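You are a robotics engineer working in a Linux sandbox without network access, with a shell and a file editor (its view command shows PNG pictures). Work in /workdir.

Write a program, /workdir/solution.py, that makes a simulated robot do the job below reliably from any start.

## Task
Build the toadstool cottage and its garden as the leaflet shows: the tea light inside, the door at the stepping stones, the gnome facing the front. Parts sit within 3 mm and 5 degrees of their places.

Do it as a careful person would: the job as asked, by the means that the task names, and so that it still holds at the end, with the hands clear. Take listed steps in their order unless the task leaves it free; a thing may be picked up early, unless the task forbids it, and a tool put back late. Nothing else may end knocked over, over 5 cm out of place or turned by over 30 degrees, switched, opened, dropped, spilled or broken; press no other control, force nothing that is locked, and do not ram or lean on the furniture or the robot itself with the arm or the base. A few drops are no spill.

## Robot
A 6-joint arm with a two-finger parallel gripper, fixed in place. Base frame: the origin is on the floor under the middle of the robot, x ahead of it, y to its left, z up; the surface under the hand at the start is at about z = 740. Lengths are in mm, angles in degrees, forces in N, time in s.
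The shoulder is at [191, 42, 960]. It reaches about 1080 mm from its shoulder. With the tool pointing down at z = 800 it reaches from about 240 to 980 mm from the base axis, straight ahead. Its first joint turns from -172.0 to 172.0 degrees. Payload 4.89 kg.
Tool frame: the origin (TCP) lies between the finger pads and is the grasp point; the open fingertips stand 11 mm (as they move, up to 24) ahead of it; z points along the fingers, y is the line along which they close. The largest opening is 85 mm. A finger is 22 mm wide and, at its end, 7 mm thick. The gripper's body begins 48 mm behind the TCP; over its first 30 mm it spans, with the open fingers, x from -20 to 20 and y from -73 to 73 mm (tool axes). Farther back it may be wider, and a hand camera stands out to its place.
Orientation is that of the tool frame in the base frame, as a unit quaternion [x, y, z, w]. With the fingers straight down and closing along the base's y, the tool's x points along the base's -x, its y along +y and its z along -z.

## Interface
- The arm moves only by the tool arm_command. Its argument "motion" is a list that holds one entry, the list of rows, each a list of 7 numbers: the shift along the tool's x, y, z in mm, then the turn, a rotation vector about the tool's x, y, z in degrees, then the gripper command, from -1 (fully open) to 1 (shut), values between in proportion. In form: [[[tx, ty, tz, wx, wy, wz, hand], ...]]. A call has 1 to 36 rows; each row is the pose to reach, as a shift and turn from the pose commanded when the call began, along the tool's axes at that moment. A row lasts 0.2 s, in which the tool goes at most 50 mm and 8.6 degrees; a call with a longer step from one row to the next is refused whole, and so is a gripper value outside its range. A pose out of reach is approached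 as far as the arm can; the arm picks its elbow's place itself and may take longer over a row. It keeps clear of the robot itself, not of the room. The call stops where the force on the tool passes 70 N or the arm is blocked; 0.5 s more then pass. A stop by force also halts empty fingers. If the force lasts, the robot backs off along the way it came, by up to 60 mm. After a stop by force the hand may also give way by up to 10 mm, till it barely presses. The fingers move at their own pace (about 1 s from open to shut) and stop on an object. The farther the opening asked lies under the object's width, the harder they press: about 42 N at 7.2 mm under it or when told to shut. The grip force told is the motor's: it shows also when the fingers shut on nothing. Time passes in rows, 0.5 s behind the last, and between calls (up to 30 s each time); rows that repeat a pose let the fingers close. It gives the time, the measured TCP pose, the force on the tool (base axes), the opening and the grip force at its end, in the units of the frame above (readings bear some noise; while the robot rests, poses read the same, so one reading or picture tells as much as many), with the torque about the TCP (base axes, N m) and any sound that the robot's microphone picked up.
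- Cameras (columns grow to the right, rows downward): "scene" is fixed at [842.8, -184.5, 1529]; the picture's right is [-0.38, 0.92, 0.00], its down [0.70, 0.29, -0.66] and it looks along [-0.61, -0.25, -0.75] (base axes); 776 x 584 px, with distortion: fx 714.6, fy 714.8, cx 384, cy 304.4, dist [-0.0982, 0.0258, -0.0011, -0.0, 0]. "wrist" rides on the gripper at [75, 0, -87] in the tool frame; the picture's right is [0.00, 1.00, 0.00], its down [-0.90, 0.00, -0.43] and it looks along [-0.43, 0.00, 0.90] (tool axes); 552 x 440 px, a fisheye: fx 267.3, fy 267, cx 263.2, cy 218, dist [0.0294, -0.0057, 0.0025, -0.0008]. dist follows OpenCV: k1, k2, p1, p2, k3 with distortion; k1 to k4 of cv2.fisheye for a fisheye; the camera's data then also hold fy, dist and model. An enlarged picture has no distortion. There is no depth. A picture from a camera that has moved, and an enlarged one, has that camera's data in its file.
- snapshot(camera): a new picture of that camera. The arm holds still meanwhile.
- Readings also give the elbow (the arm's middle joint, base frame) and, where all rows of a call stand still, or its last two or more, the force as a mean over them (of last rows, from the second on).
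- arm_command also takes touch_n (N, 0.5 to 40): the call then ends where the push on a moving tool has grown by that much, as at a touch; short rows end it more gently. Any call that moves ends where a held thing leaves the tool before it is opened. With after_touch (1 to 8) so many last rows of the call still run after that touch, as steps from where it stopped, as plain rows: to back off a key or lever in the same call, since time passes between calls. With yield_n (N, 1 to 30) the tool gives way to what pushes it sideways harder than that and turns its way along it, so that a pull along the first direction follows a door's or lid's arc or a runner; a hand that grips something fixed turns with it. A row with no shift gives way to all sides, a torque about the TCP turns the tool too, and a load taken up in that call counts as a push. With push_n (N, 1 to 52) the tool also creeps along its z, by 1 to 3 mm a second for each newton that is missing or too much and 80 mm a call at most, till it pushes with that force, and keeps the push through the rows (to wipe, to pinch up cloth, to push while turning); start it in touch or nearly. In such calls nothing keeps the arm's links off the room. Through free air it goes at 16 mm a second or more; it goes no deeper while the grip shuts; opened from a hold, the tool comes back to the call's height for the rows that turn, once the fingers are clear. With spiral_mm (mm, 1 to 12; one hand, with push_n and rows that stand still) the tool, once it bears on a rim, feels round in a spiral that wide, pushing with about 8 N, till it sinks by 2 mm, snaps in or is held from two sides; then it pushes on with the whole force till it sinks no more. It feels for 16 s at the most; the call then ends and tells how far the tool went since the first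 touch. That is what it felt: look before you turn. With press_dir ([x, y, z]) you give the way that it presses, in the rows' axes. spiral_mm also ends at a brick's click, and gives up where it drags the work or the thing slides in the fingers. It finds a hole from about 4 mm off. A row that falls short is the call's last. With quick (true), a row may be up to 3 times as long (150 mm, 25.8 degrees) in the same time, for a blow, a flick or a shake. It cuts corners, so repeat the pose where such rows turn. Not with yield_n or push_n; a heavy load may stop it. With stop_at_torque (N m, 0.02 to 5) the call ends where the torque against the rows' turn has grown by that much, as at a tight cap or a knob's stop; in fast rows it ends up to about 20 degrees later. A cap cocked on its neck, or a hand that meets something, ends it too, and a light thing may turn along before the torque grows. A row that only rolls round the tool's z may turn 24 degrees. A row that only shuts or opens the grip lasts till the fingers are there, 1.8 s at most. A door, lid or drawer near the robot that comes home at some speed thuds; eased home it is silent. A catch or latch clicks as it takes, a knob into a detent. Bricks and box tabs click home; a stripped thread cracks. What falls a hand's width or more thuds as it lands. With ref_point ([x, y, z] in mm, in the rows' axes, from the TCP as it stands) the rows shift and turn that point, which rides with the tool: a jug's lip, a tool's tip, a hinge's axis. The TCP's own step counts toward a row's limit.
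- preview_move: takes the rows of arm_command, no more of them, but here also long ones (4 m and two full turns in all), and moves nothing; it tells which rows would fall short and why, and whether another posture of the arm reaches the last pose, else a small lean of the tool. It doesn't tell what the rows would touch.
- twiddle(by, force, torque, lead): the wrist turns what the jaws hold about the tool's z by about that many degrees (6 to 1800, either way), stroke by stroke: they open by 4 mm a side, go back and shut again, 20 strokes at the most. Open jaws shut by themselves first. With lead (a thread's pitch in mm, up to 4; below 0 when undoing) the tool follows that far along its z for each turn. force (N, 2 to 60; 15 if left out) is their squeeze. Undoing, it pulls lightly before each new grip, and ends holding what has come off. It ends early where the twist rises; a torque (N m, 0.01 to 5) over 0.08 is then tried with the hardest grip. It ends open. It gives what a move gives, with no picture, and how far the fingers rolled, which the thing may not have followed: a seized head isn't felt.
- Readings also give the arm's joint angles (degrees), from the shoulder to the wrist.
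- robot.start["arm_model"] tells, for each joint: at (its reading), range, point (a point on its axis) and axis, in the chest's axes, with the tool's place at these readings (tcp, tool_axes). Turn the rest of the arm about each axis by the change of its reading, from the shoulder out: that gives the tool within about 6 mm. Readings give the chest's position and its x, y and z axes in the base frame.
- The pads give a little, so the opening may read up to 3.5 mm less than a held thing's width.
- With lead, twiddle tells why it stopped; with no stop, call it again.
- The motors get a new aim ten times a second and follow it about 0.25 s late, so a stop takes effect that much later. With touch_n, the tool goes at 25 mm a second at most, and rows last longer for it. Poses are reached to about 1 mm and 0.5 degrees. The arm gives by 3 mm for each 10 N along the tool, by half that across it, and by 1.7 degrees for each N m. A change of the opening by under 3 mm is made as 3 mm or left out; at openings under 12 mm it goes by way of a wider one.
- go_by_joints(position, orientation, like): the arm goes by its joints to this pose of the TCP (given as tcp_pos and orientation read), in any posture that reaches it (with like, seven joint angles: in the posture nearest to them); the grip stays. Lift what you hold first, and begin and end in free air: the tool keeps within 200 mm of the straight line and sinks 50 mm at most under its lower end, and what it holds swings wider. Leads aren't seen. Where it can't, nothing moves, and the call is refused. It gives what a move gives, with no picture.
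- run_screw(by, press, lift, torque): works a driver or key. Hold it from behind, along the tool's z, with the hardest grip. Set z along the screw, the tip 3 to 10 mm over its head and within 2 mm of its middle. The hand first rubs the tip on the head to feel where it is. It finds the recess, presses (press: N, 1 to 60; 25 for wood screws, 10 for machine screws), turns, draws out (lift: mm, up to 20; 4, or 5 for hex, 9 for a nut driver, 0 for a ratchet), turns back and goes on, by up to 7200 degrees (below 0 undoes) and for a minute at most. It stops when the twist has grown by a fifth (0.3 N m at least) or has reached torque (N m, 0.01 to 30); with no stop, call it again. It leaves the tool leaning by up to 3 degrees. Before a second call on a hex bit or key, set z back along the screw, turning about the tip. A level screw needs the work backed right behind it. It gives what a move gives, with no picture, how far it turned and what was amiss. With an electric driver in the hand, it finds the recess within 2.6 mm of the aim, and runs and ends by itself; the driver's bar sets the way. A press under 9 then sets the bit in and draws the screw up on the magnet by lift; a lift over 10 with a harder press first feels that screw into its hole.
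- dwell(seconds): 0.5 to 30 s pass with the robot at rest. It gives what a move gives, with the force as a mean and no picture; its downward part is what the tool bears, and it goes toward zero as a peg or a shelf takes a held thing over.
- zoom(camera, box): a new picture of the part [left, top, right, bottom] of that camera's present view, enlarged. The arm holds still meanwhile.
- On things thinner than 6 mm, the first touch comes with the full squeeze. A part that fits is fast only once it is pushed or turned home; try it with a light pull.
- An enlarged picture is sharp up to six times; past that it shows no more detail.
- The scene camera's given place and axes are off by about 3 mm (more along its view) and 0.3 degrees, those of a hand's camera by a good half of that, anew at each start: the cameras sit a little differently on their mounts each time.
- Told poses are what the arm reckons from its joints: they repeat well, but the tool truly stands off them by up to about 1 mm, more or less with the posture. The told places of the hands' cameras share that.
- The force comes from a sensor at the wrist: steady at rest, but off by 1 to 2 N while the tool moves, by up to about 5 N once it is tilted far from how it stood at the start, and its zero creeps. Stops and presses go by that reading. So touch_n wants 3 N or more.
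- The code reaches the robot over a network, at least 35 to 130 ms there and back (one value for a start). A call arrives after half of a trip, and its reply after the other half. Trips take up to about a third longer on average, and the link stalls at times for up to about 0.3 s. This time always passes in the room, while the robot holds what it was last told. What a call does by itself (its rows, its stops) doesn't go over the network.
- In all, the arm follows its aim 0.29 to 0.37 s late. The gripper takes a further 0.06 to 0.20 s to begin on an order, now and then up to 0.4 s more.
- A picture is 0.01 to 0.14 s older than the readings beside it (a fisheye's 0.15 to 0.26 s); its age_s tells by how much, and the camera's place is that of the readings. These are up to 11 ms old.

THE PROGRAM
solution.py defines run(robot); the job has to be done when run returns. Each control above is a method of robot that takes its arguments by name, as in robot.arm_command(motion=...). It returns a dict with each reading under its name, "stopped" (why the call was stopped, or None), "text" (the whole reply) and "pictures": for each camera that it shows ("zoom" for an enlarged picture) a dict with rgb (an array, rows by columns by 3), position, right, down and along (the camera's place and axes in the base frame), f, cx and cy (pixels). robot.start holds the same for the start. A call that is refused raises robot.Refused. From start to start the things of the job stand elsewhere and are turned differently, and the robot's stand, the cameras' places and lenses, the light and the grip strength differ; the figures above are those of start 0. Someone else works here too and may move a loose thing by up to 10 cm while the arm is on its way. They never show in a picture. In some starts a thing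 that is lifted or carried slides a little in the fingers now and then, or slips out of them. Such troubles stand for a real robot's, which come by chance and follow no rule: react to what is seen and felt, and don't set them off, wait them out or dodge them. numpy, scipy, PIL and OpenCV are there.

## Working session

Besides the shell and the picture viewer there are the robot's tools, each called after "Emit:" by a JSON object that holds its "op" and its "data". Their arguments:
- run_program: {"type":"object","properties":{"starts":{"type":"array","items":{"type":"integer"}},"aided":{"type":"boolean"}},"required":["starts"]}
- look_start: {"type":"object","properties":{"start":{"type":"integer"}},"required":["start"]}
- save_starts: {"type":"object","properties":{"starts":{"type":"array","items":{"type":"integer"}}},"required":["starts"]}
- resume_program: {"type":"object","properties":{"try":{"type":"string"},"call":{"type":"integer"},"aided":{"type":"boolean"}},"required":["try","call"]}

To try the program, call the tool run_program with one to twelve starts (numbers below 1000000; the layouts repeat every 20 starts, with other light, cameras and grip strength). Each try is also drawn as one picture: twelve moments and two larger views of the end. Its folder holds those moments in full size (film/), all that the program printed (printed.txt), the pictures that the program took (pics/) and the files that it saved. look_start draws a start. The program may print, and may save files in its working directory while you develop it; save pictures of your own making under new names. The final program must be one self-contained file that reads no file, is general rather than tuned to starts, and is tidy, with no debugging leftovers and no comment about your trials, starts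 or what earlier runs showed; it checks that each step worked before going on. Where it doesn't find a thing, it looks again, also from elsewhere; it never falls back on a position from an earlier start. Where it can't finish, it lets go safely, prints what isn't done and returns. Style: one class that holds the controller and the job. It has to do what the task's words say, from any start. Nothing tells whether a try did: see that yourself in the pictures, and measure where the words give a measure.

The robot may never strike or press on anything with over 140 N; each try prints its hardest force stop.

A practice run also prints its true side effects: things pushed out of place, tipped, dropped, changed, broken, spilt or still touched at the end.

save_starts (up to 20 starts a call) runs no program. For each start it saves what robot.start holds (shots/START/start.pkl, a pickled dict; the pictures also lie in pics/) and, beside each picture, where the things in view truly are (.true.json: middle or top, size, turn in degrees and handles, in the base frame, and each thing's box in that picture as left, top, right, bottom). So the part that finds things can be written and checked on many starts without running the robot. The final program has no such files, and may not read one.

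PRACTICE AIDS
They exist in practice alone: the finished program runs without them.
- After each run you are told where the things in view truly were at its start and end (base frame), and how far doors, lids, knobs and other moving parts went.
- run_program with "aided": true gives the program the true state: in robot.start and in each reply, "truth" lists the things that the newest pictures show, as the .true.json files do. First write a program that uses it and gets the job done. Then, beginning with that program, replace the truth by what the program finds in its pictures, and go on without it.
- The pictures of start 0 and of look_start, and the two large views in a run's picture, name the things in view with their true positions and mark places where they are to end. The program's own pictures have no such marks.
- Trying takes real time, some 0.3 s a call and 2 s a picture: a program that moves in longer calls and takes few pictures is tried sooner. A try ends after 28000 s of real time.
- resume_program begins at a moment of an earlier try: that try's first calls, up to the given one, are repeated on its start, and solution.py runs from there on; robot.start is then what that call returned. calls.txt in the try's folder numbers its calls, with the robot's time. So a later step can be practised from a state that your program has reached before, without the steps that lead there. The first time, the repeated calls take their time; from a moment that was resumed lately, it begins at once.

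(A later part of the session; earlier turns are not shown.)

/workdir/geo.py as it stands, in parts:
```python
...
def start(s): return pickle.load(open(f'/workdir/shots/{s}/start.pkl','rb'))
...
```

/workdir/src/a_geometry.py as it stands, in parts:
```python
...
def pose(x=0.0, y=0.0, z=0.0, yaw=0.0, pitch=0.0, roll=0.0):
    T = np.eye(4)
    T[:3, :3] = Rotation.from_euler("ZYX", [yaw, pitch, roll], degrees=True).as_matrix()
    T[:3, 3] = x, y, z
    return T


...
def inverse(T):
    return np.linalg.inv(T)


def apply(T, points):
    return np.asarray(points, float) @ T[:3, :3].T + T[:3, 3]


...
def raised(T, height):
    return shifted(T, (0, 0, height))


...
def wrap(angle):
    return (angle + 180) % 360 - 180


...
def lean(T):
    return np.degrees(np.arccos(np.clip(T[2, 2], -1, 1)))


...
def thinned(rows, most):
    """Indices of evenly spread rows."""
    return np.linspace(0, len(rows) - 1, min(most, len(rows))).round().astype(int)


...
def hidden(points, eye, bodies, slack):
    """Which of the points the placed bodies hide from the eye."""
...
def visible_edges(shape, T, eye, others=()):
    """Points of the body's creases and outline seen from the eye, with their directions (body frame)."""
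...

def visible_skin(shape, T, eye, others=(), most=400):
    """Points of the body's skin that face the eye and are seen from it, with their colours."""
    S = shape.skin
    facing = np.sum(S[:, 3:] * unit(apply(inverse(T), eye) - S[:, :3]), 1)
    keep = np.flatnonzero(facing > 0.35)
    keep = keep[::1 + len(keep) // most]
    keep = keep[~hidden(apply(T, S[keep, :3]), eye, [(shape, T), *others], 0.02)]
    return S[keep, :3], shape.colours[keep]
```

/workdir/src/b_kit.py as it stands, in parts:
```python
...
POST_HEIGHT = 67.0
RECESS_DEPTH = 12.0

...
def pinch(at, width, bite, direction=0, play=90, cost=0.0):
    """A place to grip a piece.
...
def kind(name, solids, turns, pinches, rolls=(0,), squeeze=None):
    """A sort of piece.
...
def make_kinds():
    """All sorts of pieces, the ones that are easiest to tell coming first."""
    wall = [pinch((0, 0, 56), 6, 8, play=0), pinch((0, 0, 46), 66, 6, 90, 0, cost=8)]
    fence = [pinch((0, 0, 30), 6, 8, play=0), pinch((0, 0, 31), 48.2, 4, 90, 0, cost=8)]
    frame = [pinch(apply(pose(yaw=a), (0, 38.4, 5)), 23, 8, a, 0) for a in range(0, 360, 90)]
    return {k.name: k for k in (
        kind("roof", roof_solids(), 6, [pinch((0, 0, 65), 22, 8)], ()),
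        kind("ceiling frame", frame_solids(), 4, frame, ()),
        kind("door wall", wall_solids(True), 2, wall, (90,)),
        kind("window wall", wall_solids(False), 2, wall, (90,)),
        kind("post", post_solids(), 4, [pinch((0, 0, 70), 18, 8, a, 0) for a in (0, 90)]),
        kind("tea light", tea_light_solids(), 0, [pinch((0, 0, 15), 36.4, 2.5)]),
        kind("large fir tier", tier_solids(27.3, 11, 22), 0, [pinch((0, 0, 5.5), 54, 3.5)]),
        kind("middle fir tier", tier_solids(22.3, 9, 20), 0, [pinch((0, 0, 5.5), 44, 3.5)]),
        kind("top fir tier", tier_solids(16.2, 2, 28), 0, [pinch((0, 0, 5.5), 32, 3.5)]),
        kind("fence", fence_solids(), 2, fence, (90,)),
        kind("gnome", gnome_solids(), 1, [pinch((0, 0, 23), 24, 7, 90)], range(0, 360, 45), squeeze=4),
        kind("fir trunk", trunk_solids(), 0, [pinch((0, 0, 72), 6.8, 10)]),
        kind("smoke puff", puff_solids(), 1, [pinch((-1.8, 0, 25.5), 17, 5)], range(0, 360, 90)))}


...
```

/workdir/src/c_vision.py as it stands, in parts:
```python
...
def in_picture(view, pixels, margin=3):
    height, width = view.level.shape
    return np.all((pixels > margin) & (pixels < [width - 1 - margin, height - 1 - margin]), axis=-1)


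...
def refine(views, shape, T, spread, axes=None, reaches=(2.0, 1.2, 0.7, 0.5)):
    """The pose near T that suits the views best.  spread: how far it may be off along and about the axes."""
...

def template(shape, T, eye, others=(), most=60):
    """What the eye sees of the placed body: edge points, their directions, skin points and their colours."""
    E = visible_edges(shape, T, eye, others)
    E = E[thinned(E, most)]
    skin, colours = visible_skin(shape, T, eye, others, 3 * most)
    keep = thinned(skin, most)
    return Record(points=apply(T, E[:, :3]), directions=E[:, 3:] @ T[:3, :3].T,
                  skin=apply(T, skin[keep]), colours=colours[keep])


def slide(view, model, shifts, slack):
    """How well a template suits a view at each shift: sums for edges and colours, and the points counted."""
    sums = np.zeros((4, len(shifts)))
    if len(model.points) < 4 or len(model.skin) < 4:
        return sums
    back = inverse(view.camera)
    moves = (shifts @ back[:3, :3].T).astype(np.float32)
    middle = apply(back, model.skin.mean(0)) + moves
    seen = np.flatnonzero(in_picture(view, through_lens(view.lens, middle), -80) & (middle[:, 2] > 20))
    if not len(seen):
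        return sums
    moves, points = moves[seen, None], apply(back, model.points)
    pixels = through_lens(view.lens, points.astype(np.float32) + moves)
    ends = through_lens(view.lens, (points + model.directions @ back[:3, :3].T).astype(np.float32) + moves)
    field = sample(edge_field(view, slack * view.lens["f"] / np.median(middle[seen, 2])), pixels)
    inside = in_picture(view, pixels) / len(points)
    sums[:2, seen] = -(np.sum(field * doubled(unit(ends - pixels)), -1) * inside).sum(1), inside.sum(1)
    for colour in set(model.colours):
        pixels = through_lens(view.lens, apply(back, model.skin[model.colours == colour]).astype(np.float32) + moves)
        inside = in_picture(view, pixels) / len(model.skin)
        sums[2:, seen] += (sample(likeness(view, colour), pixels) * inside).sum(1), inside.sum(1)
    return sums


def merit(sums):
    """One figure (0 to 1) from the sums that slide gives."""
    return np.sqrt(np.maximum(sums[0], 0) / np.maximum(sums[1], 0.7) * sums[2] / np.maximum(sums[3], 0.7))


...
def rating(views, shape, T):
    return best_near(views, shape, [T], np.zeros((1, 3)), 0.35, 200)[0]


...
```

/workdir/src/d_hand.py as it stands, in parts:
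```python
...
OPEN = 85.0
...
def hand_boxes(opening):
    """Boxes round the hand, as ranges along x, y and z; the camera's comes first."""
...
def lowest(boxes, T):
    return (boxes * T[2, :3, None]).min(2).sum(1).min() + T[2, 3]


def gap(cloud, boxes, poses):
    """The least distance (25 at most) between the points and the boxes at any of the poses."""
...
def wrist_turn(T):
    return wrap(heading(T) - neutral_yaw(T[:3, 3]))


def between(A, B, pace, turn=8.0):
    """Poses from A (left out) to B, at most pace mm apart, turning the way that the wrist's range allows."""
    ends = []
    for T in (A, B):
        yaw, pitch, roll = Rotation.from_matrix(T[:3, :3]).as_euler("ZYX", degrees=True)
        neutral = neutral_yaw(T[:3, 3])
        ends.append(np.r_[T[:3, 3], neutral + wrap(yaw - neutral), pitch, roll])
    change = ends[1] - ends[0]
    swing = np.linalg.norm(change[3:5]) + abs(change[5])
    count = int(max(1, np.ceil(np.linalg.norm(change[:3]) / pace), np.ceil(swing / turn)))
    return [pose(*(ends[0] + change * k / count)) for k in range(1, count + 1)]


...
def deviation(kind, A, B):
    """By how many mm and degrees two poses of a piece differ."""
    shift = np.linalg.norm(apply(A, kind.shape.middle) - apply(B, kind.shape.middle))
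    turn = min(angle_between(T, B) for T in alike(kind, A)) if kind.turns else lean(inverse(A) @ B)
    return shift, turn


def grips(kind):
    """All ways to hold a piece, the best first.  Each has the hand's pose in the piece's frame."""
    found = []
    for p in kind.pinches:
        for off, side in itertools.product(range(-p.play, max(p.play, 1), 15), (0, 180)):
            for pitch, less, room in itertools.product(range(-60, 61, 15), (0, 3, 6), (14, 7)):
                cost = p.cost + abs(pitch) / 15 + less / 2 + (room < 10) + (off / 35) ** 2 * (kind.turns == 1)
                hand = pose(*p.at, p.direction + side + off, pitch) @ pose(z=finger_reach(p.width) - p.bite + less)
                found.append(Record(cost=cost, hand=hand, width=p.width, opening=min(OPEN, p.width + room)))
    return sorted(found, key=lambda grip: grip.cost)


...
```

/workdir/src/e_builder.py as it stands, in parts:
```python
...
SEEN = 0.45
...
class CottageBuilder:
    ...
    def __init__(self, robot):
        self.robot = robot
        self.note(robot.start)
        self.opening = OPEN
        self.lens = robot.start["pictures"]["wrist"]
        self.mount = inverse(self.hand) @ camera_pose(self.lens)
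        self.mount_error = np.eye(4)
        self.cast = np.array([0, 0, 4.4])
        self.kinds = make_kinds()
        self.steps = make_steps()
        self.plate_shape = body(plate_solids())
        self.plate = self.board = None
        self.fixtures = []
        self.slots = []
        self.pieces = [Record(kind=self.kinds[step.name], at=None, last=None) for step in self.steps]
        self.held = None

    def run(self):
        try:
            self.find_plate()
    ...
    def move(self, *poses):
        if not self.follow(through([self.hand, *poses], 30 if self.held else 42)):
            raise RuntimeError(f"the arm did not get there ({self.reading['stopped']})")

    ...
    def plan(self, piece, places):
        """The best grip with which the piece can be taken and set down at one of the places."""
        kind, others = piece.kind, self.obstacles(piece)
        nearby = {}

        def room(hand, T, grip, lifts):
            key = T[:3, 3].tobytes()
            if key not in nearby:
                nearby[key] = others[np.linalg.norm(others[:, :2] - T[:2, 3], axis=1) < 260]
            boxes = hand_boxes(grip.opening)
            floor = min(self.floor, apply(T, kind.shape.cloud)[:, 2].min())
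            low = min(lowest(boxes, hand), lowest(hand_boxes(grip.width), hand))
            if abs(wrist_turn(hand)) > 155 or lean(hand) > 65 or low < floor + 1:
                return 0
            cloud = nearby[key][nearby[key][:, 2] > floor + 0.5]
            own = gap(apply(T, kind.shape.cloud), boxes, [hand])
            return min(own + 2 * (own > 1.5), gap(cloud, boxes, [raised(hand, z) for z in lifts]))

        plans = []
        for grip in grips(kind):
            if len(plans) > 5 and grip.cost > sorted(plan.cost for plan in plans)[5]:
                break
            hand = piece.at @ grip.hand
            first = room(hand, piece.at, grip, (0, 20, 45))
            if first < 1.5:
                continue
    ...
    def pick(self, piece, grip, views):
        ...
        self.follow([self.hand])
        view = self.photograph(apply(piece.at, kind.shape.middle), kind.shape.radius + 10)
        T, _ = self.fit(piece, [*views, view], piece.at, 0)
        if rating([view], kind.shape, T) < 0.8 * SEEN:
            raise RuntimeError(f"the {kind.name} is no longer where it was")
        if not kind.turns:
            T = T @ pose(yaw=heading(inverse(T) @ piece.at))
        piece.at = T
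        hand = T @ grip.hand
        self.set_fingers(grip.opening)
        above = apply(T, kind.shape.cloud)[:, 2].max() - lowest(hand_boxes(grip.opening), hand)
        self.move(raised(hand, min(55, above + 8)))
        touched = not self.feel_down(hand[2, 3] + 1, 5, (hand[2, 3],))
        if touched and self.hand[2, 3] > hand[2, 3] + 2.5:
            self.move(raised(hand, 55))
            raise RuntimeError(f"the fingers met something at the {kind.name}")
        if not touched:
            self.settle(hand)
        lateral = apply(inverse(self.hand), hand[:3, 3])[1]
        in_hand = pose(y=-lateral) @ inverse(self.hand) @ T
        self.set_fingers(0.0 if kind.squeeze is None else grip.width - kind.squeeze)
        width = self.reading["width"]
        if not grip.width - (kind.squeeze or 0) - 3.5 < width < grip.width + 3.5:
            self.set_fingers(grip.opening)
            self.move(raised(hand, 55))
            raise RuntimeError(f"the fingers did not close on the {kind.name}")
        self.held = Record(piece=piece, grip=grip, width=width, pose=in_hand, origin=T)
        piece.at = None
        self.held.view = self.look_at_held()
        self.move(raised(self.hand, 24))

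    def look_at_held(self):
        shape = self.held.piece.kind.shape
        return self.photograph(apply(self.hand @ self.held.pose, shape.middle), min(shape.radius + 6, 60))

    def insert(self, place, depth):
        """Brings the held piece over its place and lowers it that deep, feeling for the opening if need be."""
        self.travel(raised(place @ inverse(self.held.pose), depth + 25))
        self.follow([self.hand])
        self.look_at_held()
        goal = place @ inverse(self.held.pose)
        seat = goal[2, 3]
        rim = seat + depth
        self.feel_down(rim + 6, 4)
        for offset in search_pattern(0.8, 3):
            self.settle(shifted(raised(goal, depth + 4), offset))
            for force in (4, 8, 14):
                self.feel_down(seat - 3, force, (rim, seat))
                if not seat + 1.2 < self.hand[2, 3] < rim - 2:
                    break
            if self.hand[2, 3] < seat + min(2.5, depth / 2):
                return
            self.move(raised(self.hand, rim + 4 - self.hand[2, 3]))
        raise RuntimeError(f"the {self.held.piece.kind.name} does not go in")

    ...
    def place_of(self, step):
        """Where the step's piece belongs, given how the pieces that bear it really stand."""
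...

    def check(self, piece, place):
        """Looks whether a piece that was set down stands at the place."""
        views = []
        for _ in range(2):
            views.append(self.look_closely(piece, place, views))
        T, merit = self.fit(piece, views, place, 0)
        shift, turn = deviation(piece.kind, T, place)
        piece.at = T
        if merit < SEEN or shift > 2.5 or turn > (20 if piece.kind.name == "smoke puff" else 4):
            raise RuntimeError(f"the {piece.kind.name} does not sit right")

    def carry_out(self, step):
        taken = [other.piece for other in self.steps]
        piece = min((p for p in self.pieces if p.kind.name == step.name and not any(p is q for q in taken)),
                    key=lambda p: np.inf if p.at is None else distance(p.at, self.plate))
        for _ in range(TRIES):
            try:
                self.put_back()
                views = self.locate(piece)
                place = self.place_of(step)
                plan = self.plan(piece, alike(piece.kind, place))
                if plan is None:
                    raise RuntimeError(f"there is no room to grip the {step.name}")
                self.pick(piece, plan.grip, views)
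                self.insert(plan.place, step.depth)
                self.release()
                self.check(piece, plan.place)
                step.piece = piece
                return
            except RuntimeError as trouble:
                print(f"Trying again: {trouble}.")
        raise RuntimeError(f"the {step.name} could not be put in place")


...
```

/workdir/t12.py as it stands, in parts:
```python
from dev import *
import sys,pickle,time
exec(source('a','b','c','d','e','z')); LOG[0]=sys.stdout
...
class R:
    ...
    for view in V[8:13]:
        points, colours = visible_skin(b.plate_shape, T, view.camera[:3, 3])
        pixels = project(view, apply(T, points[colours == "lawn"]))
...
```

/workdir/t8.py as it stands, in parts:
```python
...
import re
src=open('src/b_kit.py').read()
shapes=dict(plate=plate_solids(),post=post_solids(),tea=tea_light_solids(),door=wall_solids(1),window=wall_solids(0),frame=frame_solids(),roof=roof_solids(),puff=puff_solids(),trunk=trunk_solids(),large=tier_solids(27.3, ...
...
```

View /workdir/pics/a.png

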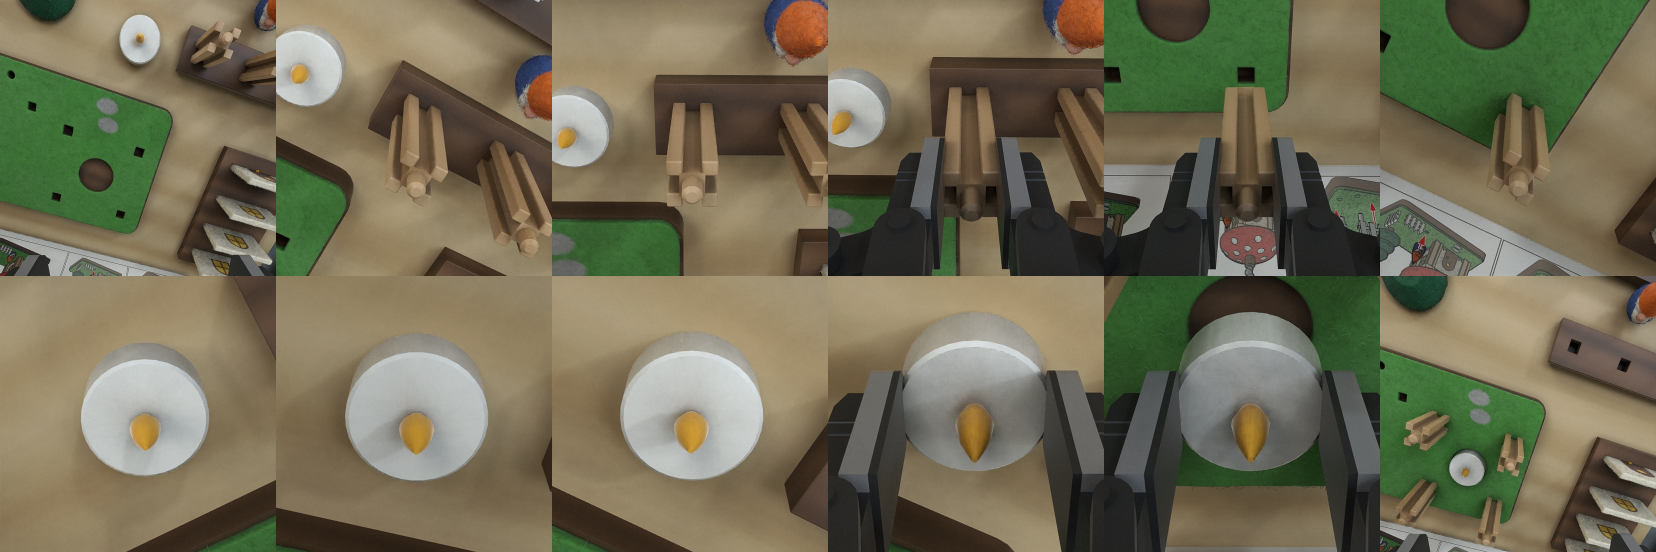

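```bash
cd /workdir
python - <<'E'
p='src/b_kit.py'; s=open(p).read()
s=s.replace("RECESS_DEPTH = 12.0","RECESS_DEPTH = 6.5")
s=s.replace("[pinch((0, 0, 15), 36.4, 2.5)]","[pinch((0, 0, 13), 36.4, 4.5)]")
open(p,'w').write(s)

p='src/c_vision.py'; s=open(p).read()
a=s.index('\ndef template('); b=s.index('def slide(')
s=s[:a]+'''def template(shape, T, eye, others=(), most=60):
    """What the eye sees of the placed body: edge points, their directions, skin points and their colours."""
    E = visible_edges(shape, T, eye)
    E = E[thinned(E, most)]
    skin, colours = visible_skin(shape, T, eye, most=3 * most)
    keep = thinned(skin, most)
    points, skin, colours = apply(T, E[:, :3]), apply(T, skin[keep]), colours[keep]
    edges_seen, skin_seen = ~hidden(points, eye, others, 0.4), ~hidden(skin, eye, others, 0.02)
    return Record(points=points[edges_seen], directions=E[edges_seen, 3:] @ T[:3, :3].T, all_points=len(points),
                  skin=skin[skin_seen], colours=colours[skin_seen], all_skin=len(skin))


'''+s[b:]
s=s.replace("inside = in_picture(view, pixels) / len(points)","inside = in_picture(view, pixels) / model.all_points")
s=s.replace("inside = in_picture(view, pixels) / len(model.skin)","inside = in_picture(view, pixels) / model.all_skin")
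s=s.replace("np.maximum(sums[1], 0.7) * sums[2] / np.maximum(sums[3], 0.7)","np.maximum(sums[1], 0.5) * sums[2] / np.maximum(sums[3], 0.5)")
open(p,'w').write(s)

p='src/a_geometry.py'; s=open(p).read()
s=s.replace('''def visible_skin(shape, T, eye, others=(), most=400):''','''def visible_skin(shape, T, eye, most=400):''')
s=s.replace("keep = keep[~hidden(apply(T, S[keep, :3]), eye, [(shape, T), *others], 0.02)]","keep = keep[~hidden(apply(T, S[keep, :3]), eye, [(shape, T)], 0.02)]")
s=s.rstrip()+"\n"
open(p,'w').write(s)

p='src/e_builder.py'; s=open(p).read()
# planner memo
s=s.replace('''        nearby = {}

        def room(hand, T, grip, lifts):
            key = T[:3, 3].tobytes()
            if key not in nearby:
                nearby[key] = others[np.linalg.norm(others[:, :2] - T[:2, 3], axis=1) < 260]
            boxes = hand_boxes(grip.opening)
            floor = min(self.floor, apply(T, kind.shape.cloud)[:, 2].min())
            low = min(lowest(boxes, hand), lowest(hand_boxes(grip.width), hand))
            if abs(wrist_turn(hand)) > 155 or lean(hand) > 65 or low < floor + 1:
                return 0
            cloud = nearby[key][nearby[key][:, 2] > floor + 0.5]
            own = gap(apply(T, kind.shape.cloud), boxes, [hand])
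            return min(own + 2 * (own > 1.5), gap(cloud, boxes, [raised(hand, z) for z in lifts]))
''','''        known = {}

        def room(hand, T, grip, lifts):
            key = (grip.opening, *(hand[:3].round(2).ravel() + 0.0))
            if key not in known:
                known[key] = clearance(others, apply(T, kind.shape.cloud), self.floor, hand, grip, lifts)
            return known[key]
''')
s=s.replace('''        hand = T @ grip.hand
        self.set_fingers(grip.opening)
''','''        hand = T @ grip.hand @ pose(y=-np.median(self.finger_middles))
        self.set_fingers(grip.opening)
''')
s=s.replace('''        lateral = apply(inverse(self.hand), hand[:3, 3])[1]
        in_hand = pose(y=-lateral) @ inverse(self.hand) @ T
''','''        in_hand = inverse(self.hand) @ T
''')
s=s.replace('''        self.held.view = self.look_at_held()
        self.move(raised(self.hand, 24))
''','''        self.held.view = self.look_at_held()
        self.move(raised(self.hand, 24))
        self.measure_grip()
''')
s=s.replace('''    def insert(self, place, depth):''','''    def fit_held(self, view, start, spread, reaches):
        """The held piece's pose in the hand, near the start."""
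        held = self.held
        view.others = [(view.fingers, view.hand)]
        pivot = view.hand @ pose(*apply(start, held.grip.at))
        return inverse(view.hand) @ refine([view], held.piece.kind.shape, view.hand @ start, spread, pivot, reaches)

    def measure_grip(self):
        """Measures how the fingers have drawn the piece between them."""
        held = self.held
        held.pose = self.fit_held(held.view, held.pose, (0, 2, 0, 1.5, 0, 0), (2.5, 1.5, 1, 0.6))
        self.finger_middles.append(apply(held.pose, held.grip.at)[1])

    def insert(self, place, depth):''')
s=s.replace("        self.held = None\n\n    def run","        self.held = None\n        self.finger_middles = [0.0]\n\n    def run")
s=s.replace('''        self.look_at_held()
        goal = place''','''        view = self.look_at_held()
        self.held.pose = self.fit_held(view, self.held.pose, (0, 1, 0, 1, 0, 0), (1.5, 1, 0.6))
        goal = place''')
s=s.replace('''                place = self.place_of(step)
                plan =''','''                place = self.place_of(step)
                if self.sits(piece, place):
                    step.piece = piece
                    return
                plan =''')
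s=s.replace('''        T, merit = self.fit(piece, views, place, 0)
        shift, turn = deviation(piece.kind, T, place)
        piece.at = T
        if merit < SEEN or shift > 2.5 or turn > (20 if piece.kind.name == "smoke puff" else 4):
''','''        piece.at, merit = self.fit(piece, views, place, 0)
        if merit < SEEN or not self.sits(piece, place):
''')
s=s.replace('''    def check(self, piece, place):''','''    def sits(self, piece, place):
        shift, turn = deviation(piece.kind, piece.at, place)
        return shift < 2.5 and turn < (20 if piece.kind.name == "smoke puff" else 4)

    def check(self, piece, place):''')
open(p,'w').write(s)

p='src/d_hand.py'; s=open(p).read()
s=s.replace('''def between(A, B''','''def clearance(others, own, floor, hand, grip, lifts):
    """The room that the opened hand has at a piece, and at heights above it; others and own are point clouds."""
    boxes = hand_boxes(grip.opening)
    floor = min(floor, own[:, 2].min())
    low = min(lowest(boxes, hand), lowest(hand_boxes(grip.width), hand))
    if abs(wrist_turn(hand)) > 155 or lean(hand) > 65 or low < floor + 1:
        return 0.0
    room = gap(own, boxes, [hand])
    if room < 1.5:
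        return 0.0
    near = (others[:, 2] > floor + 0.5) & (np.abs(others[:, :2] - hand[:2, 3]).max(1) < 130 + 3 * lean(hand))
    return min(room + 2, gap(others[near], boxes, [raised(hand, z) for z in lifts]))


def between(A, B''')
s=s.replace('''found.append(Record(cost=cost, hand=hand, width=p.width, opening=min(OPEN, p.width + room)))''','''found.append(Record(cost=cost, hand=hand, at=p.at, width=p.width, opening=min(OPEN, p.width + room)))''')
open(p,'w').write(s)
E
cat > src/z_dev.py <<'E'


# ---- development wrapper
import warnings; warnings.filterwarnings('ignore', 'Gimbal')
import json, time as _time, traceback as _tb
np.set_printoptions(precision=2, suppress=True, linewidth=200)
LOG = [None]
def log(*a): print(*a, file=LOG[0], flush=True)
def fmt(T):
    if T is None: return 'None'
    y, p, r = Rotation.from_matrix(T[:3, :3]).as_euler('ZYX', degrees=True)
    return '(%.1f %.1f %.1f|%.1f %.1f %.1f)' % (*T[:3, 3], y, p, r)
def js(o): return o.tolist() if hasattr(o, 'tolist') else str(o)
class Rec:
    def __init__(s, robot):
        s.r = robot; s.start = robot.start; s.Refused = robot.Refused; s.n = 0; s.truth = []; s.zooms = 0; s.tn = -9
        s.f = open('replies.txt', 'w') if not hasattr(robot, 'replay') else None
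        s.ev = open('events.txt', 'w') if not hasattr(robot, 'replay') else None
        s.save('start', {}, robot.start)
    def save(s, name, kw, r):
        if r.get('truth') and r.get('pictures'): s.truth = r['truth']; s.tn = s.n
        if name == 'zoom': s.zooms += 1
        if s.f:
            r = dict(r); r['pictures'] = {k: {a: b for a, b in p.items() if a != 'rgb'} for k, p in (r.get('pictures') or {}).items()}
            if name != 'preview_move': r['text'] = r.get('text', '')[-150:]
            if name != 'zoom': r.pop('truth', None)
            if 'motion' in kw: kw = dict(kw, motion=[len(kw['motion'][0]), np.round(kw['motion'][0][-1], 2)])
            s.f.write(json.dumps([name, kw, r], default=js) + '\n'); s.f.flush()
    def __getattr__(s, name):
        def f(**kw):
            s.n += 1
            r = getattr(s.r, name)(**kw); s.save(name, kw, r); return r
        return f
class Dev(CottageBuilder):
    def say(s, *a): log('%4d %5.0f' % (s.robot.n, s.reading['time_s']), *a)
    def dump(s, ev, **k):
        if s.robot.ev:
            k.update(ev=ev, n=s.robot.n, mount=s.mount, mount_error=s.mount_error, cast=s.cast, plate=s.plate, pieces=[(p.kind.name, p.at) for p in s.pieces])
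            s.robot.ev.write(json.dumps(k, default=js) + '\n'); s.robot.ev.flush()
    def photograph(s, *a, **k):
        v = super().photograph(*a, **k); v.index = s.robot.zooms - 1; v.width = s.reading['width']; return v
    def true(s, name, T):
        if T is None or s.robot.tn < s.robot.n - 2: return ''
        c = apply(T, s.kinds[name].shape.middle)
        L = [t for t in s.robot.truth if all(w in t['name'] for w in name.split()) and 'centre' in t]
        if not L: return ''
        t = min(L, key=lambda t: np.linalg.norm(t['centre'] - c))
        return 'TRUE d=%s yaw %.0f tilt %s' % (np.round(np.array(t['centre']) - c, 1), wrap(t['yaw'] + 180), t['tilt'])
    def follow(s, path, **o):
        r = super().follow(path, **o)
        if not r: s.say('   stop', o.get('touch_n'), 'to z %.1f' % path[-1][2, 3], 'at', s.reading['tcp_pos'], s.reading['ft_force'], s.reading['width'], '' if 'touch_n' in o else (s.reading['stopped'] or '')[:80])
        return r
    def fit(s, piece, views, T, reach):
        U, m = super().fit(piece, views, T, reach)
        s.dump('fit', kind=piece.kind.name, views=[(v.index, v.width) for v in views], start=T, reach=reach, result=U, merit=m)
        s.say('  fit', piece.kind.name, [v.index for v in views], fmt(U), '%.2f' % m, 'moved', (U - T)[:3, 3], s.true(piece.kind.name, U)); return U, m
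    def candidates(s, area, thing, rests, count, piece=None):
        t = _time.time(); f = super().candidates(area, thing, rests, count, piece)
        s.say('  cand', getattr(thing, 'name', '%.0f' % thing.shape.radius), '%.1fs' % (_time.time() - t), ' '.join('%.2f%s' % (m, fmt(T)) for m, T in f[:2])); return f
    def plan(s, piece, places):
        t = _time.time(); p = super().plan(piece, places)
        s.say('  plan', '%.1fs' % (_time.time() - t), *(('cost %.1f' % p.cost, 'grip', fmt(p.grip.hand), p.grip.opening, 'hand', fmt(p.place @ p.grip.hand)) if p else ('NONE',))); return p
    def fit_held(s, view, start, *a):
        T = super().fit_held(view, start, *a); k = s.held.piece.kind
        s.dump('held', kind=k.name, views=[(view.index, view.width)], start=start, result=T, at=s.held.grip.at)
        s.say('  held', [view.index], view.width, fmt(T), 'moved', (T - start)[:3, 3], '%.2f' % rating([view], k.shape, view.hand @ T), s.true(k.name, view.hand @ T)); return T
    def set_fingers(s, o):
        old = s.opening; super().set_fingers(o)
        if o < old - 1 and o < 21: s.say('   fingers', o, s.reading['width'])
    def insert(s, place, depth, *a):
        super().insert(place, depth, *a); s.say('  seated', fmt(inverse(place) @ s.hand @ s.held.pose))
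    def find_square(s, views, shape, g):
        n = len(s.fixtures); T = super().find_square(views, shape, g); s.say('  square', len(s.fixtures) - n, fmt(inverse(g[0]) @ s.fixtures[-1][1])); return T
    def calibrate(s):
        super().calibrate(); s.say('plate', fmt(s.plate), 'mount', fmt(s.mount_error), s.cast)
    def find_kit(s):
        super().find_kit(); s.say('unseen', [p.kind.name for p in s.pieces if p.at is None])
    def carry_out(s, step):
        s.say('STEP', step.name, 'cpu %.0f' % _time.process_time()); super().carry_out(step)
_print = print
def print(*a, **k):
    _print(*a, **k)
    if 'file' not in k and LOG[0]: _print('!!!', *a, file=LOG[0], flush=True)
def run(robot):
    LOG[0] = LOG[0] or open('log.txt', 'w')
    try: Dev(Rec(robot)).run()
    except Exception: log(_tb.format_exc()); raise
E
./build.sh; sed -i 's/visible_skin(b.plate_shape, T, view.camera\[:3, 3\])/visible_skin(b.plate_shape, T, view.camera[:3, 3])/' t12.py; python t12.py 3 | cut -c11-120 | tail -12
```

```text
1534 solution.py
   cand 105 1.3s 0.74(411.9 -624.7 746.6|0.2 0.0 0.0)
   cand 93 1.7s 0.76(442.2 -769.7 746.6|0.1 0.0 0.0)
   cand 71 1.2s 0.87(-8.1 -590.7 746.6|0.2 0.0 0.0)
   square 1 (-52.2 -15.3 0.0|0.0 0.0 0.0)
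   cand roof 2.3s 0.83(-0.7 -766.0 746.6|-179.8 0.0 0.0)
   cand tea light 0.3s 0.80(261.9 -617.0 746.8|0.0 0.0 0.0)
   cand large fir tier 0.3s 0.85(187.0 -613.5 747.0|0.0 0.0 0.0)
   cand middle fir tier 0.1s 0.85(81.8 -518.2 747.6|0.0 0.0 0.0)
   cand top fir tier 0.1s 0.79(344.7 -505.6 747.0|0.0 0.0 0.0)
   cand gnome 1.0s 0.74(366.4 -585.4 747.2|117.4 0.0 0.0)
   cand smoke puff 0.5s 0.72(436.0 -590.8 748.0|-6.6 0.0 0.0)
 unseen []
```

Emit:
{"op": "run_program", "data": {"starts": [0,1], "aided": true}}

```text
start 0: the program ran to its end; ended at 1084 s after 983 calls; force stops 0; side effects: none; picture: runs/013_start0/film.png
truly, at the start (base frame, mm): grooved corner post middle [539.0, -424.0, 794.0], turned -180.0 degrees; grooved corner post middle [489.0, -424.0, 794.0], turned -180.0 degrees; grooved corner post middle [439.0, -424.0, 794.0], turned -180.0 degrees; grooved corner post middle [389.0, -425.0, 794.0], turned -180.0 degrees; battery tea light middle [331.0, -431.0, 764.0], turned 171.0 degrees; cream window wall middle [495.0, -550.0, 782.0], turned -180.0 degrees; cream window wall middle [495.0, -588.0, 782.0], turned -180.0 degrees; cream window wall middle [495.0, -626.0, 782.0], turned -180.0 degrees; brown door wall middle [495.0, -512.0, 782.0], turned -180.0 degrees; square ceiling frame middle [44.0, -391.0, 761.0], turned -180.0 degrees; red toadstool roof middle [52.0, -566.0, 784.0], turned -180.0 degrees; grey smoke puff middle [500.0, -391.0, 767.0], turned -116.0 degrees; fir trunk middle [539.0, -346.0, 791.0], turned -180.0 degrees; large fir tier middle [239.0, -413.0, 758.0], turned -180.0 degrees; middle fir tier middle [157.0, -413.0, 757.0], turned -180.0 degrees; top fir tier middle [157.0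, -324.0, 761.0], turned 8.0 degrees
truly, at the end (base frame, mm): grooved corner post middle [284.0, -526.0, 797.0], turned 180.0 degrees; grooved corner post middle [360.0, -526.0, 797.0], turned -180.0 degrees; grooved corner post middle [284.0, -602.0, 797.0], turned 180.0 degrees; grooved corner post middle [360.0, -602.0, 797.0], turned -176.0 degrees; cream window wall middle [360.0, -564.0, 798.0], turned 90.0 degrees; cream window wall middle [284.0, -564.0, 798.0], turned 90.0 degrees; brown door wall middle [322.0, -526.0, 798.0], turned -180.0 degrees; square ceiling frame middle [322.0, -564.0, 837.0], turned -180.0 degrees; red toadstool roof middle [322.0, -563.0, 871.0], turned 180.0 degrees; grey smoke puff middle [500.0, -391.0, 767.0], turned -116.0 degrees; fir trunk middle [539.0, -346.0, 791.0], turned -180.0 degrees; large fir tier middle [239.0, -413.0, 758.0], turned -180.0 degrees; middle fir tier middle [157.0, -413.0, 757.0], turned -180.0 degrees; top fir tier middle [157.0, -324.0, 761.0], turned 8.0 degrees; white picket fence middle [381.0, -346.0, 771.0], turned -180.0 degrees; white picket fence middle [303.0, -347.0, 771.0], turned -180.0 degrees
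Trying again: the roof does not sit right.
Trying again: the roof does not sit right.
Trying again: the roof does not sit right.
Trying again: the roof does not sit right.
Trying again: the roof does not sit right.
Trying again: the roof does not sit right.
Stopped: the roof could not be put in place
Not done: roof, smoke puff, fir trunk, large fir tier, middle fir tier, top fir tier, fence, fence, gnome

start 1: the program ran to its end; ended at 1018 s after 916 calls; force stops 0; side effects: none; picture: runs/013_start1/film.png
truly, at the start (base frame, mm): grooved corner post middle [589.0, -524.0, 794.0], turned -180.0 degrees; grooved corner post middle [539.0, -524.0, 794.0], turned -180.0 degrees; grooved corner post middle [489.0, -524.0, 794.0], turned -180.0 degrees; grooved corner post middle [439.0, -525.0, 794.0], turned -180.0 degrees; battery tea light middle [364.0, -517.0, 764.0], turned -180.0 degrees; cream window wall middle [545.0, -650.0, 782.0], turned -180.0 degrees; cream window wall middle [545.0, -688.0, 782.0], turned -180.0 degrees; cream window wall middle [545.0, -726.0, 782.0], turned -180.0 degrees; brown door wall middle [545.0, -612.0, 782.0], turned -180.0 degrees; square ceiling frame middle [94.0, -491.0, 761.0], turned -180.0 degrees; red toadstool roof middle [121.0, -644.0, 784.0], turned -1.0 degrees; grey smoke puff middle [567.0, -570.0, 767.0], turned -132.0 degrees; fir trunk middle [589.0, -446.0, 791.0], turned -180.0 degrees; large fir tier middle [289.0, -513.0, 758.0], turned -180.0 degrees; middle fir tier middle [189.0, -437.0, 757.0], turned -142.0 degrees; top fir tier middle [261.0, -444.0, 761.0], turned 23.0 degrees
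truly, at the end (base frame, mm): grooved corner post middle [332.0, -625.0, 798.0], turned 179.0 degrees; grooved corner post middle [408.0, -624.0, 797.0], turned -180.0 degrees; grooved corner post middle [333.0, -701.0, 797.0], turned -177.0 degrees; grooved corner post middle [409.0, -701.0, 797.0], turned -180.0 degrees; cream window wall middle [409.0, -662.0, 798.0], turned 90.0 degrees; cream window wall middle [332.0, -663.0, 798.0], turned 90.0 degrees; brown door wall middle [370.0, -625.0, 798.0], turned -179.0 degrees; square ceiling frame middle [370.0, -663.0, 837.0], turned -180.0 degrees; red toadstool roof middle [370.0, -662.0, 871.0], turned 0.0 degrees; grey smoke puff middle [567.0, -570.0, 767.0], turned -132.0 degrees; fir trunk middle [589.0, -446.0, 791.0], turned -180.0 degrees; large fir tier middle [289.0, -513.0, 758.0], turned -180.0 degrees; middle fir tier middle [189.0, -437.0, 757.0], turned -142.0 degrees; top fir tier middle [261.0, -444.0, 761.0], turned 23.0 degrees; white picket fence middle [431.0, -447.0, 771.0], turned -180.0 degrees; white picket fence middle [353.0, -447.0, 771.0], turned -180.0 degrees
Trying again: the roof does not sit right.
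Trying again: the roof does not sit right.
Trying again: the roof does not sit right.
Trying again: the roof does not sit right.
Trying again: the roof does not sit right.
Trying again: the roof does not sit right.
Stopped: the roof could not be put in place
Not done: roof, smoke puff, fir trunk, large fir tier, middle fir tier, top fir tier, fence, fence, gnome
```

```bash
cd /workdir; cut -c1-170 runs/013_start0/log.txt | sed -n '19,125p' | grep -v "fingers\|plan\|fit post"
```

```text
 111   103   held [16] 18.0 (-1.1 0.9 -85.9|89.7 0.5 0.1) moved [0.   0.65 0.  ] 0.56 TRUE d=[-0.5 -4.6  1.3] yaw 1 tilt 0
 117   109   held [17] 18.0 (-1.1 1.0 -85.9|89.7 0.6 0.1) moved [-0.    0.11  0.  ] 0.52 TRUE d=[-0.6 -3.9  0.3] yaw 0 tilt 1
 124   120    stop 4 to z 836.8 at [359.0, -601.7, 849.4] [0.6, -1.0, 0.9] 18.0 
 125   123   seated (-0.0 0.7 -1.2|-0.1 0.1 0.2)
 139   135 STEP post cpu 22
 161   157   held [22] 18.0 (-0.2 1.2 -86.3|90.3 0.4 0.0) moved [-0.    0.32  0.  ] 0.55 TRUE d=[-0.5 -3.6  1.5] yaw 0 tilt 0
 167   163   held [23] 18.0 (-0.2 1.1 -86.3|90.3 0.4 0.0) moved [ 0.   -0.05  0.  ] 0.51 TRUE d=[-1.1 -3.6  0.9] yaw 0 tilt 0
 171   172    stop 4 to z 837.2 at [283.4, -601.4, 839.1] [-0.1, -0.7, 0.5] 18.0 
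 171   172   seated (-0.1 0.0 -1.1|0.1 0.1 0.0)
 185   184 STEP post cpu 25
 208   208   held [28] 18.0 (-0.3 2.2 -85.5|89.9 -0.5 0.1) moved [0.  0.9 0. ] 0.57 TRUE d=[-0.5 -3.5  1.5] yaw 0 tilt 1
 214   214   held [29] 18.0 (-0.3 2.2 -85.5|89.9 -0.5 0.1) moved [-0.    0.01 -0.  ] 0.54 TRUE d=[-0.9 -4.1  1.3] yaw 0 tilt 0
 219   224    stop 4 to z 836.4 at [359.3, -525.4, 838.3] [0.0, -0.7, 0.4] 18.0 
 219   224   seated (0.1 0.4 -1.1|0.2 -0.1 0.4)
 233   235 STEP post cpu 28
 257   261   held [34] 18.0 (0.5 2.1 -86.0|89.7 -0.4 0.0) moved [-0.   -0.24  0.  ] 0.57 TRUE d=[-0.6 -4.3  1.1] yaw 0 tilt 1
 263   268   held [35] 18.0 (0.5 2.0 -86.0|89.7 -0.3 0.0) moved [-0.   -0.08 -0.  ] 0.54 TRUE d=[-1.  -4.   0.8] yaw 0 tilt 1
 270   278    stop 4 to z 836.9 at [282.6, -525.1, 850.1] [0.2, -0.1, 0.6] 18.0 
 277   289    stop 4 to z 836.9 at [284.3, -525.0, 839.1] [-1.5, -0.5, 0.7] 18.0 
 277   289   seated (1.0 0.2 -0.8|-0.1 0.0 0.3)
 291   301 STEP tea light cpu 30
 297   305   fit tea light [38] (331.8 -429.3 747.1|0.0 0.0 0.0) 0.89 moved [ 0.09 -0.13  0.  ] TRUE d=[-0.8 -1.7  0.1] yaw -9 tilt 0
 304   313   fit tea light [38, 39] (331.9 -429.3 747.1|0.0 0.0 0.0) 0.89 moved [ 0.13 -0.07  0.  ] TRUE d=[-0.9 -1.7  0.1] yaw -9 tilt 0
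 315   328   held [40] 36.0 (-0.3 1.1 -31.5|44.9 0.5 -0.5) moved [ 0.   -0.16  0.  ] 0.43 TRUE d=[-0.1 -2.8  0.8] yaw -9 tilt 0
 321   334   held [41] 36.0 (-0.3 0.7 -31.5|44.9 1.1 -1.1) moved [ 0.   -0.46  0.  ] 0.55 TRUE d=[-0.5 -2.5  0.7] yaw -54 tilt 1
 326   343   seated (-0.2 -0.1 -1.0|0.2 0.1 0.1)
 339   354   fit tea light [42, 43] (322.6 -561.8 759.4|-44.8 0.0 0.0) 0.89 moved [-0.37  1.28  0.  ] TRUE d=[-0.6 -2.2 -0.1] yaw -54 tilt 0
 339   354 STEP window wall cpu 35
 345   359   fit window wall [44] (494.4 -549.6 747.7|0.6 -0.2 -0.2) 0.80 moved [-1.15 -1.2  -2.22] TRUE d=[ 0.7 -0.5  2.3] yaw 0 tilt 0
 352   366   fit window wall [44, 45] (495.3 -548.6 747.7|1.2 0.0 0.0) 0.76 moved [0.92 0.95 0.  ] TRUE d=[-0.3 -1.4  2.3] yaw 0 tilt 0
 361   379   held [46] 6.0 (-0.0 1.9 -72.3|0.0 -0.1 0.1) moved [ 0.    0.27 -0.  ] 0.54 TRUE d=[-0.2 -1.8  2. ] yaw 1 tilt 0
 366   384   held [47] 6.0 (-0.0 1.6 -72.3|0.0 -0.1 -0.2) moved [ 0.   -0.31  0.  ] 0.58 TRUE d=[-0.2 -2.1  2. ] yaw 0 tilt 0
 369   394   seated (0.3 -0.4 -2.1|-0.0 -0.0 -0.2)
 383   407   fit window wall [48, 49] (323.3 -601.2 765.9|0.6 0.0 0.0) 0.69 moved [ 0.7  -0.37  0.  ] TRUE d=[-0.3 -1.8  0.1] yaw 0 tilt 0
 383   407 STEP window wall cpu 37
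 389   412   fit window wall [50] (496.0 -586.4 749.9|-1.0 0.0 0.0) 0.76 moved [ 0.44 -0.05  0.  ] TRUE d=[-1.  -1.6  0.1] yaw 0 tilt 0
 396   417   fit window wall [50, 51] (495.8 -586.3 749.9|0.3 0.0 0.0) 0.78 moved [-0.25  0.12  0.  ] TRUE d=[-0.8 -1.7  0.1] yaw 0 tilt 0
 403   427   held [52] 6.0 (0.1 1.6 -71.8|0.2 0.0 -0.3) moved [-0.    0.07  0.  ] 0.55 TRUE d=[-0.6 -2.1 -0.2] yaw 1 tilt 0
 408   433   held [53] 6.0 (0.1 1.5 -71.8|0.2 0.0 -0.3) moved [ 0.   -0.08  0.  ] 0.67 TRUE d=[-1.6 -2.4 -0.3] yaw -90 tilt 0
 411   443    stop 4 to z 834.7 at [359.0, -563.2, 837.9] [0.6, -1.1, 0.8] 6.0 
 411   443   seated (0.8 0.2 0.2|-0.0 -0.1 -0.1)
 425   455   fit window wall [54, 55] (360.3 -561.1 765.9|-90.4 0.0 0.0) 0.62 moved [-0.24  1.51  0.  ] TRUE d=[-1.3 -1.9  0.1] yaw -90 tilt 0
 425   455 STEP window wall cpu 40
 431   462   fit window wall [56] (495.6 -624.3 749.9|0.5 0.0 0.0) 0.71 moved [-0.01  0.08  0.  ] TRUE d=[-0.6 -1.7  0.1] yaw 0 tilt 0
 438   466   fit window wall [56, 57] (495.6 -624.3 749.9|0.5 0.0 0.0) 0.74 moved [-0.    0.01  0.  ] TRUE d=[-0.6 -1.7  0.1] yaw 0 tilt 0
 449   481   held [58] 6.0 (1.0 1.8 -72.2|0.1 -0.3 -0.1) moved [-0.    0.34  0.  ] 0.53 TRUE d=[-0.7 -1.6 -0.2] yaw 0 tilt 0
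 454   487   held [59] 6.0 (1.0 1.6 -72.2|0.1 -0.3 -0.2) moved [ 0.   -0.16  0.  ] 0.66 TRUE d=[-1.7 -2.  -0.4] yaw -90 tilt 0
 460   496    stop 4 to z 835.1 at [282.9, -562.7, 904.1] [0.3, -0.2, 1.0] 6.0 
 467   509    stop 4 to z 835.1 at [284.1, -563.5, 838.1] [0.3, -0.4, 0.7] 6.0 
 467   509   seated (1.1 1.1 0.0|-0.0 -0.1 -0.1)
 481   522   fit window wall [60, 61] (285.2 -561.7 765.9|-90.5 0.0 0.0) 0.71 moved [0.45 1.39 0.  ] TRUE d=[-1.2 -1.3  0.1] yaw -90 tilt 0
 481   522 STEP door wall cpu 42
 487   526   fit door wall [62] (493.0 -512.2 747.6|0.3 0.5 -0.8) 0.74 moved [-2.44 -1.87 -2.26] TRUE d=[ 1.7 -0.2  2.4] yaw 0 tilt 0
 494   534   fit door wall [62, 63] (495.4 -510.2 747.6|0.6 0.0 0.0) 0.72 moved [2.4  2.07 0.  ] TRUE d=[-0.4 -1.8  2.4] yaw 0 tilt 0
 502   545   held [64] 6.0 (-0.1 1.0 -72.1|-0.0 0.1 -0.7) moved [ 0.   -0.74  0.  ] 0.54 TRUE d=[-0. -2.  2.] yaw 0 tilt 0
 507   549   held [65] 6.0 (-0.1 1.3 -72.1|-0.0 0.1 -0.5) moved [-0.    0.24 -0.  ] 0.59 TRUE d=[ 0.1 -1.6  2.3] yaw 1 tilt 0
 514   565   seated (0.3 -0.3 -2.1|-0.3 -0.2 0.0)
 528   576   fit door wall [66, 67] (324.1 -525.5 765.8|0.2 -0.6 -1.0) 0.77 moved [ 1.44 -0.56 -0.1 ] TRUE d=[-0.7 -1.1  0.2] yaw 0 tilt 0
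 528   576 STEP ceiling frame cpu 44
 535   581   fit ceiling frame [68] (44.8 -388.7 755.9|0.2 0.0 0.0) 0.79 moved [-0.29  0.3   0.  ] TRUE d=[-0.8 -2.3  0.2] yaw 0 tilt 0
 545   588   fit ceiling frame [68, 69] (45.1 -388.8 755.9|0.2 0.0 0.0) 0.82 moved [ 0.28 -0.14  0.  ] TRUE d=[-1.1 -2.2  0.2] yaw 0 tilt 0
 553   599   held [70] 22.8 (0.3 -36.7 -20.8|-179.6 -0.3 0.2) moved [ 0.   -0.07 -0.04] 0.70 TRUE d=[-1.7 -1.5 -0.3] yaw 0 tilt 0
 560   606   held [71] 22.8 (0.3 -36.7 -20.8|-179.6 -0.3 0.2) moved [0.   0.02 0.  ] 0.69 TRUE d=[-2.4 -1.6 -0.5] yaw 0 tilt 0
 566   615    stop 4 to z 850.8 at [322.9, -599.7, 862.2] [0.2, -0.4, 0.4] 22.8 
 569   619    stop 4 to z 850.8 at [323.7, -599.4, 862.1] [0.5, -0.3, 0.7] 22.8 
 573   624    stop 4 to z 850.8 at [323.2, -598.8, 862.1] [0.3, 0.2, 0.4] 22.8 
 580   632    stop 4 to z 850.8 at [322.5, -598.5, 862.0] [0.4, -0.3, 1.1] 22.8 
 587   641    stop 4 to z 850.8 at [322.5, -599.4, 861.9] [0.8, -0.6, 0.9] 22.8 
 591   646    stop 4 to z 850.8 at [322.8, -600.2, 861.9] [0.5, -0.6, 1.5] 22.8 
 594   650    stop 4 to z 850.8 at [323.1, -600.5, 861.9] [0.0, -0.3, 1.3] 22.8 
 601   659    stop 4 to z 850.8 at [324.6, -599.3, 861.8] [0.8, -0.8, 1.2] 22.8 
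```

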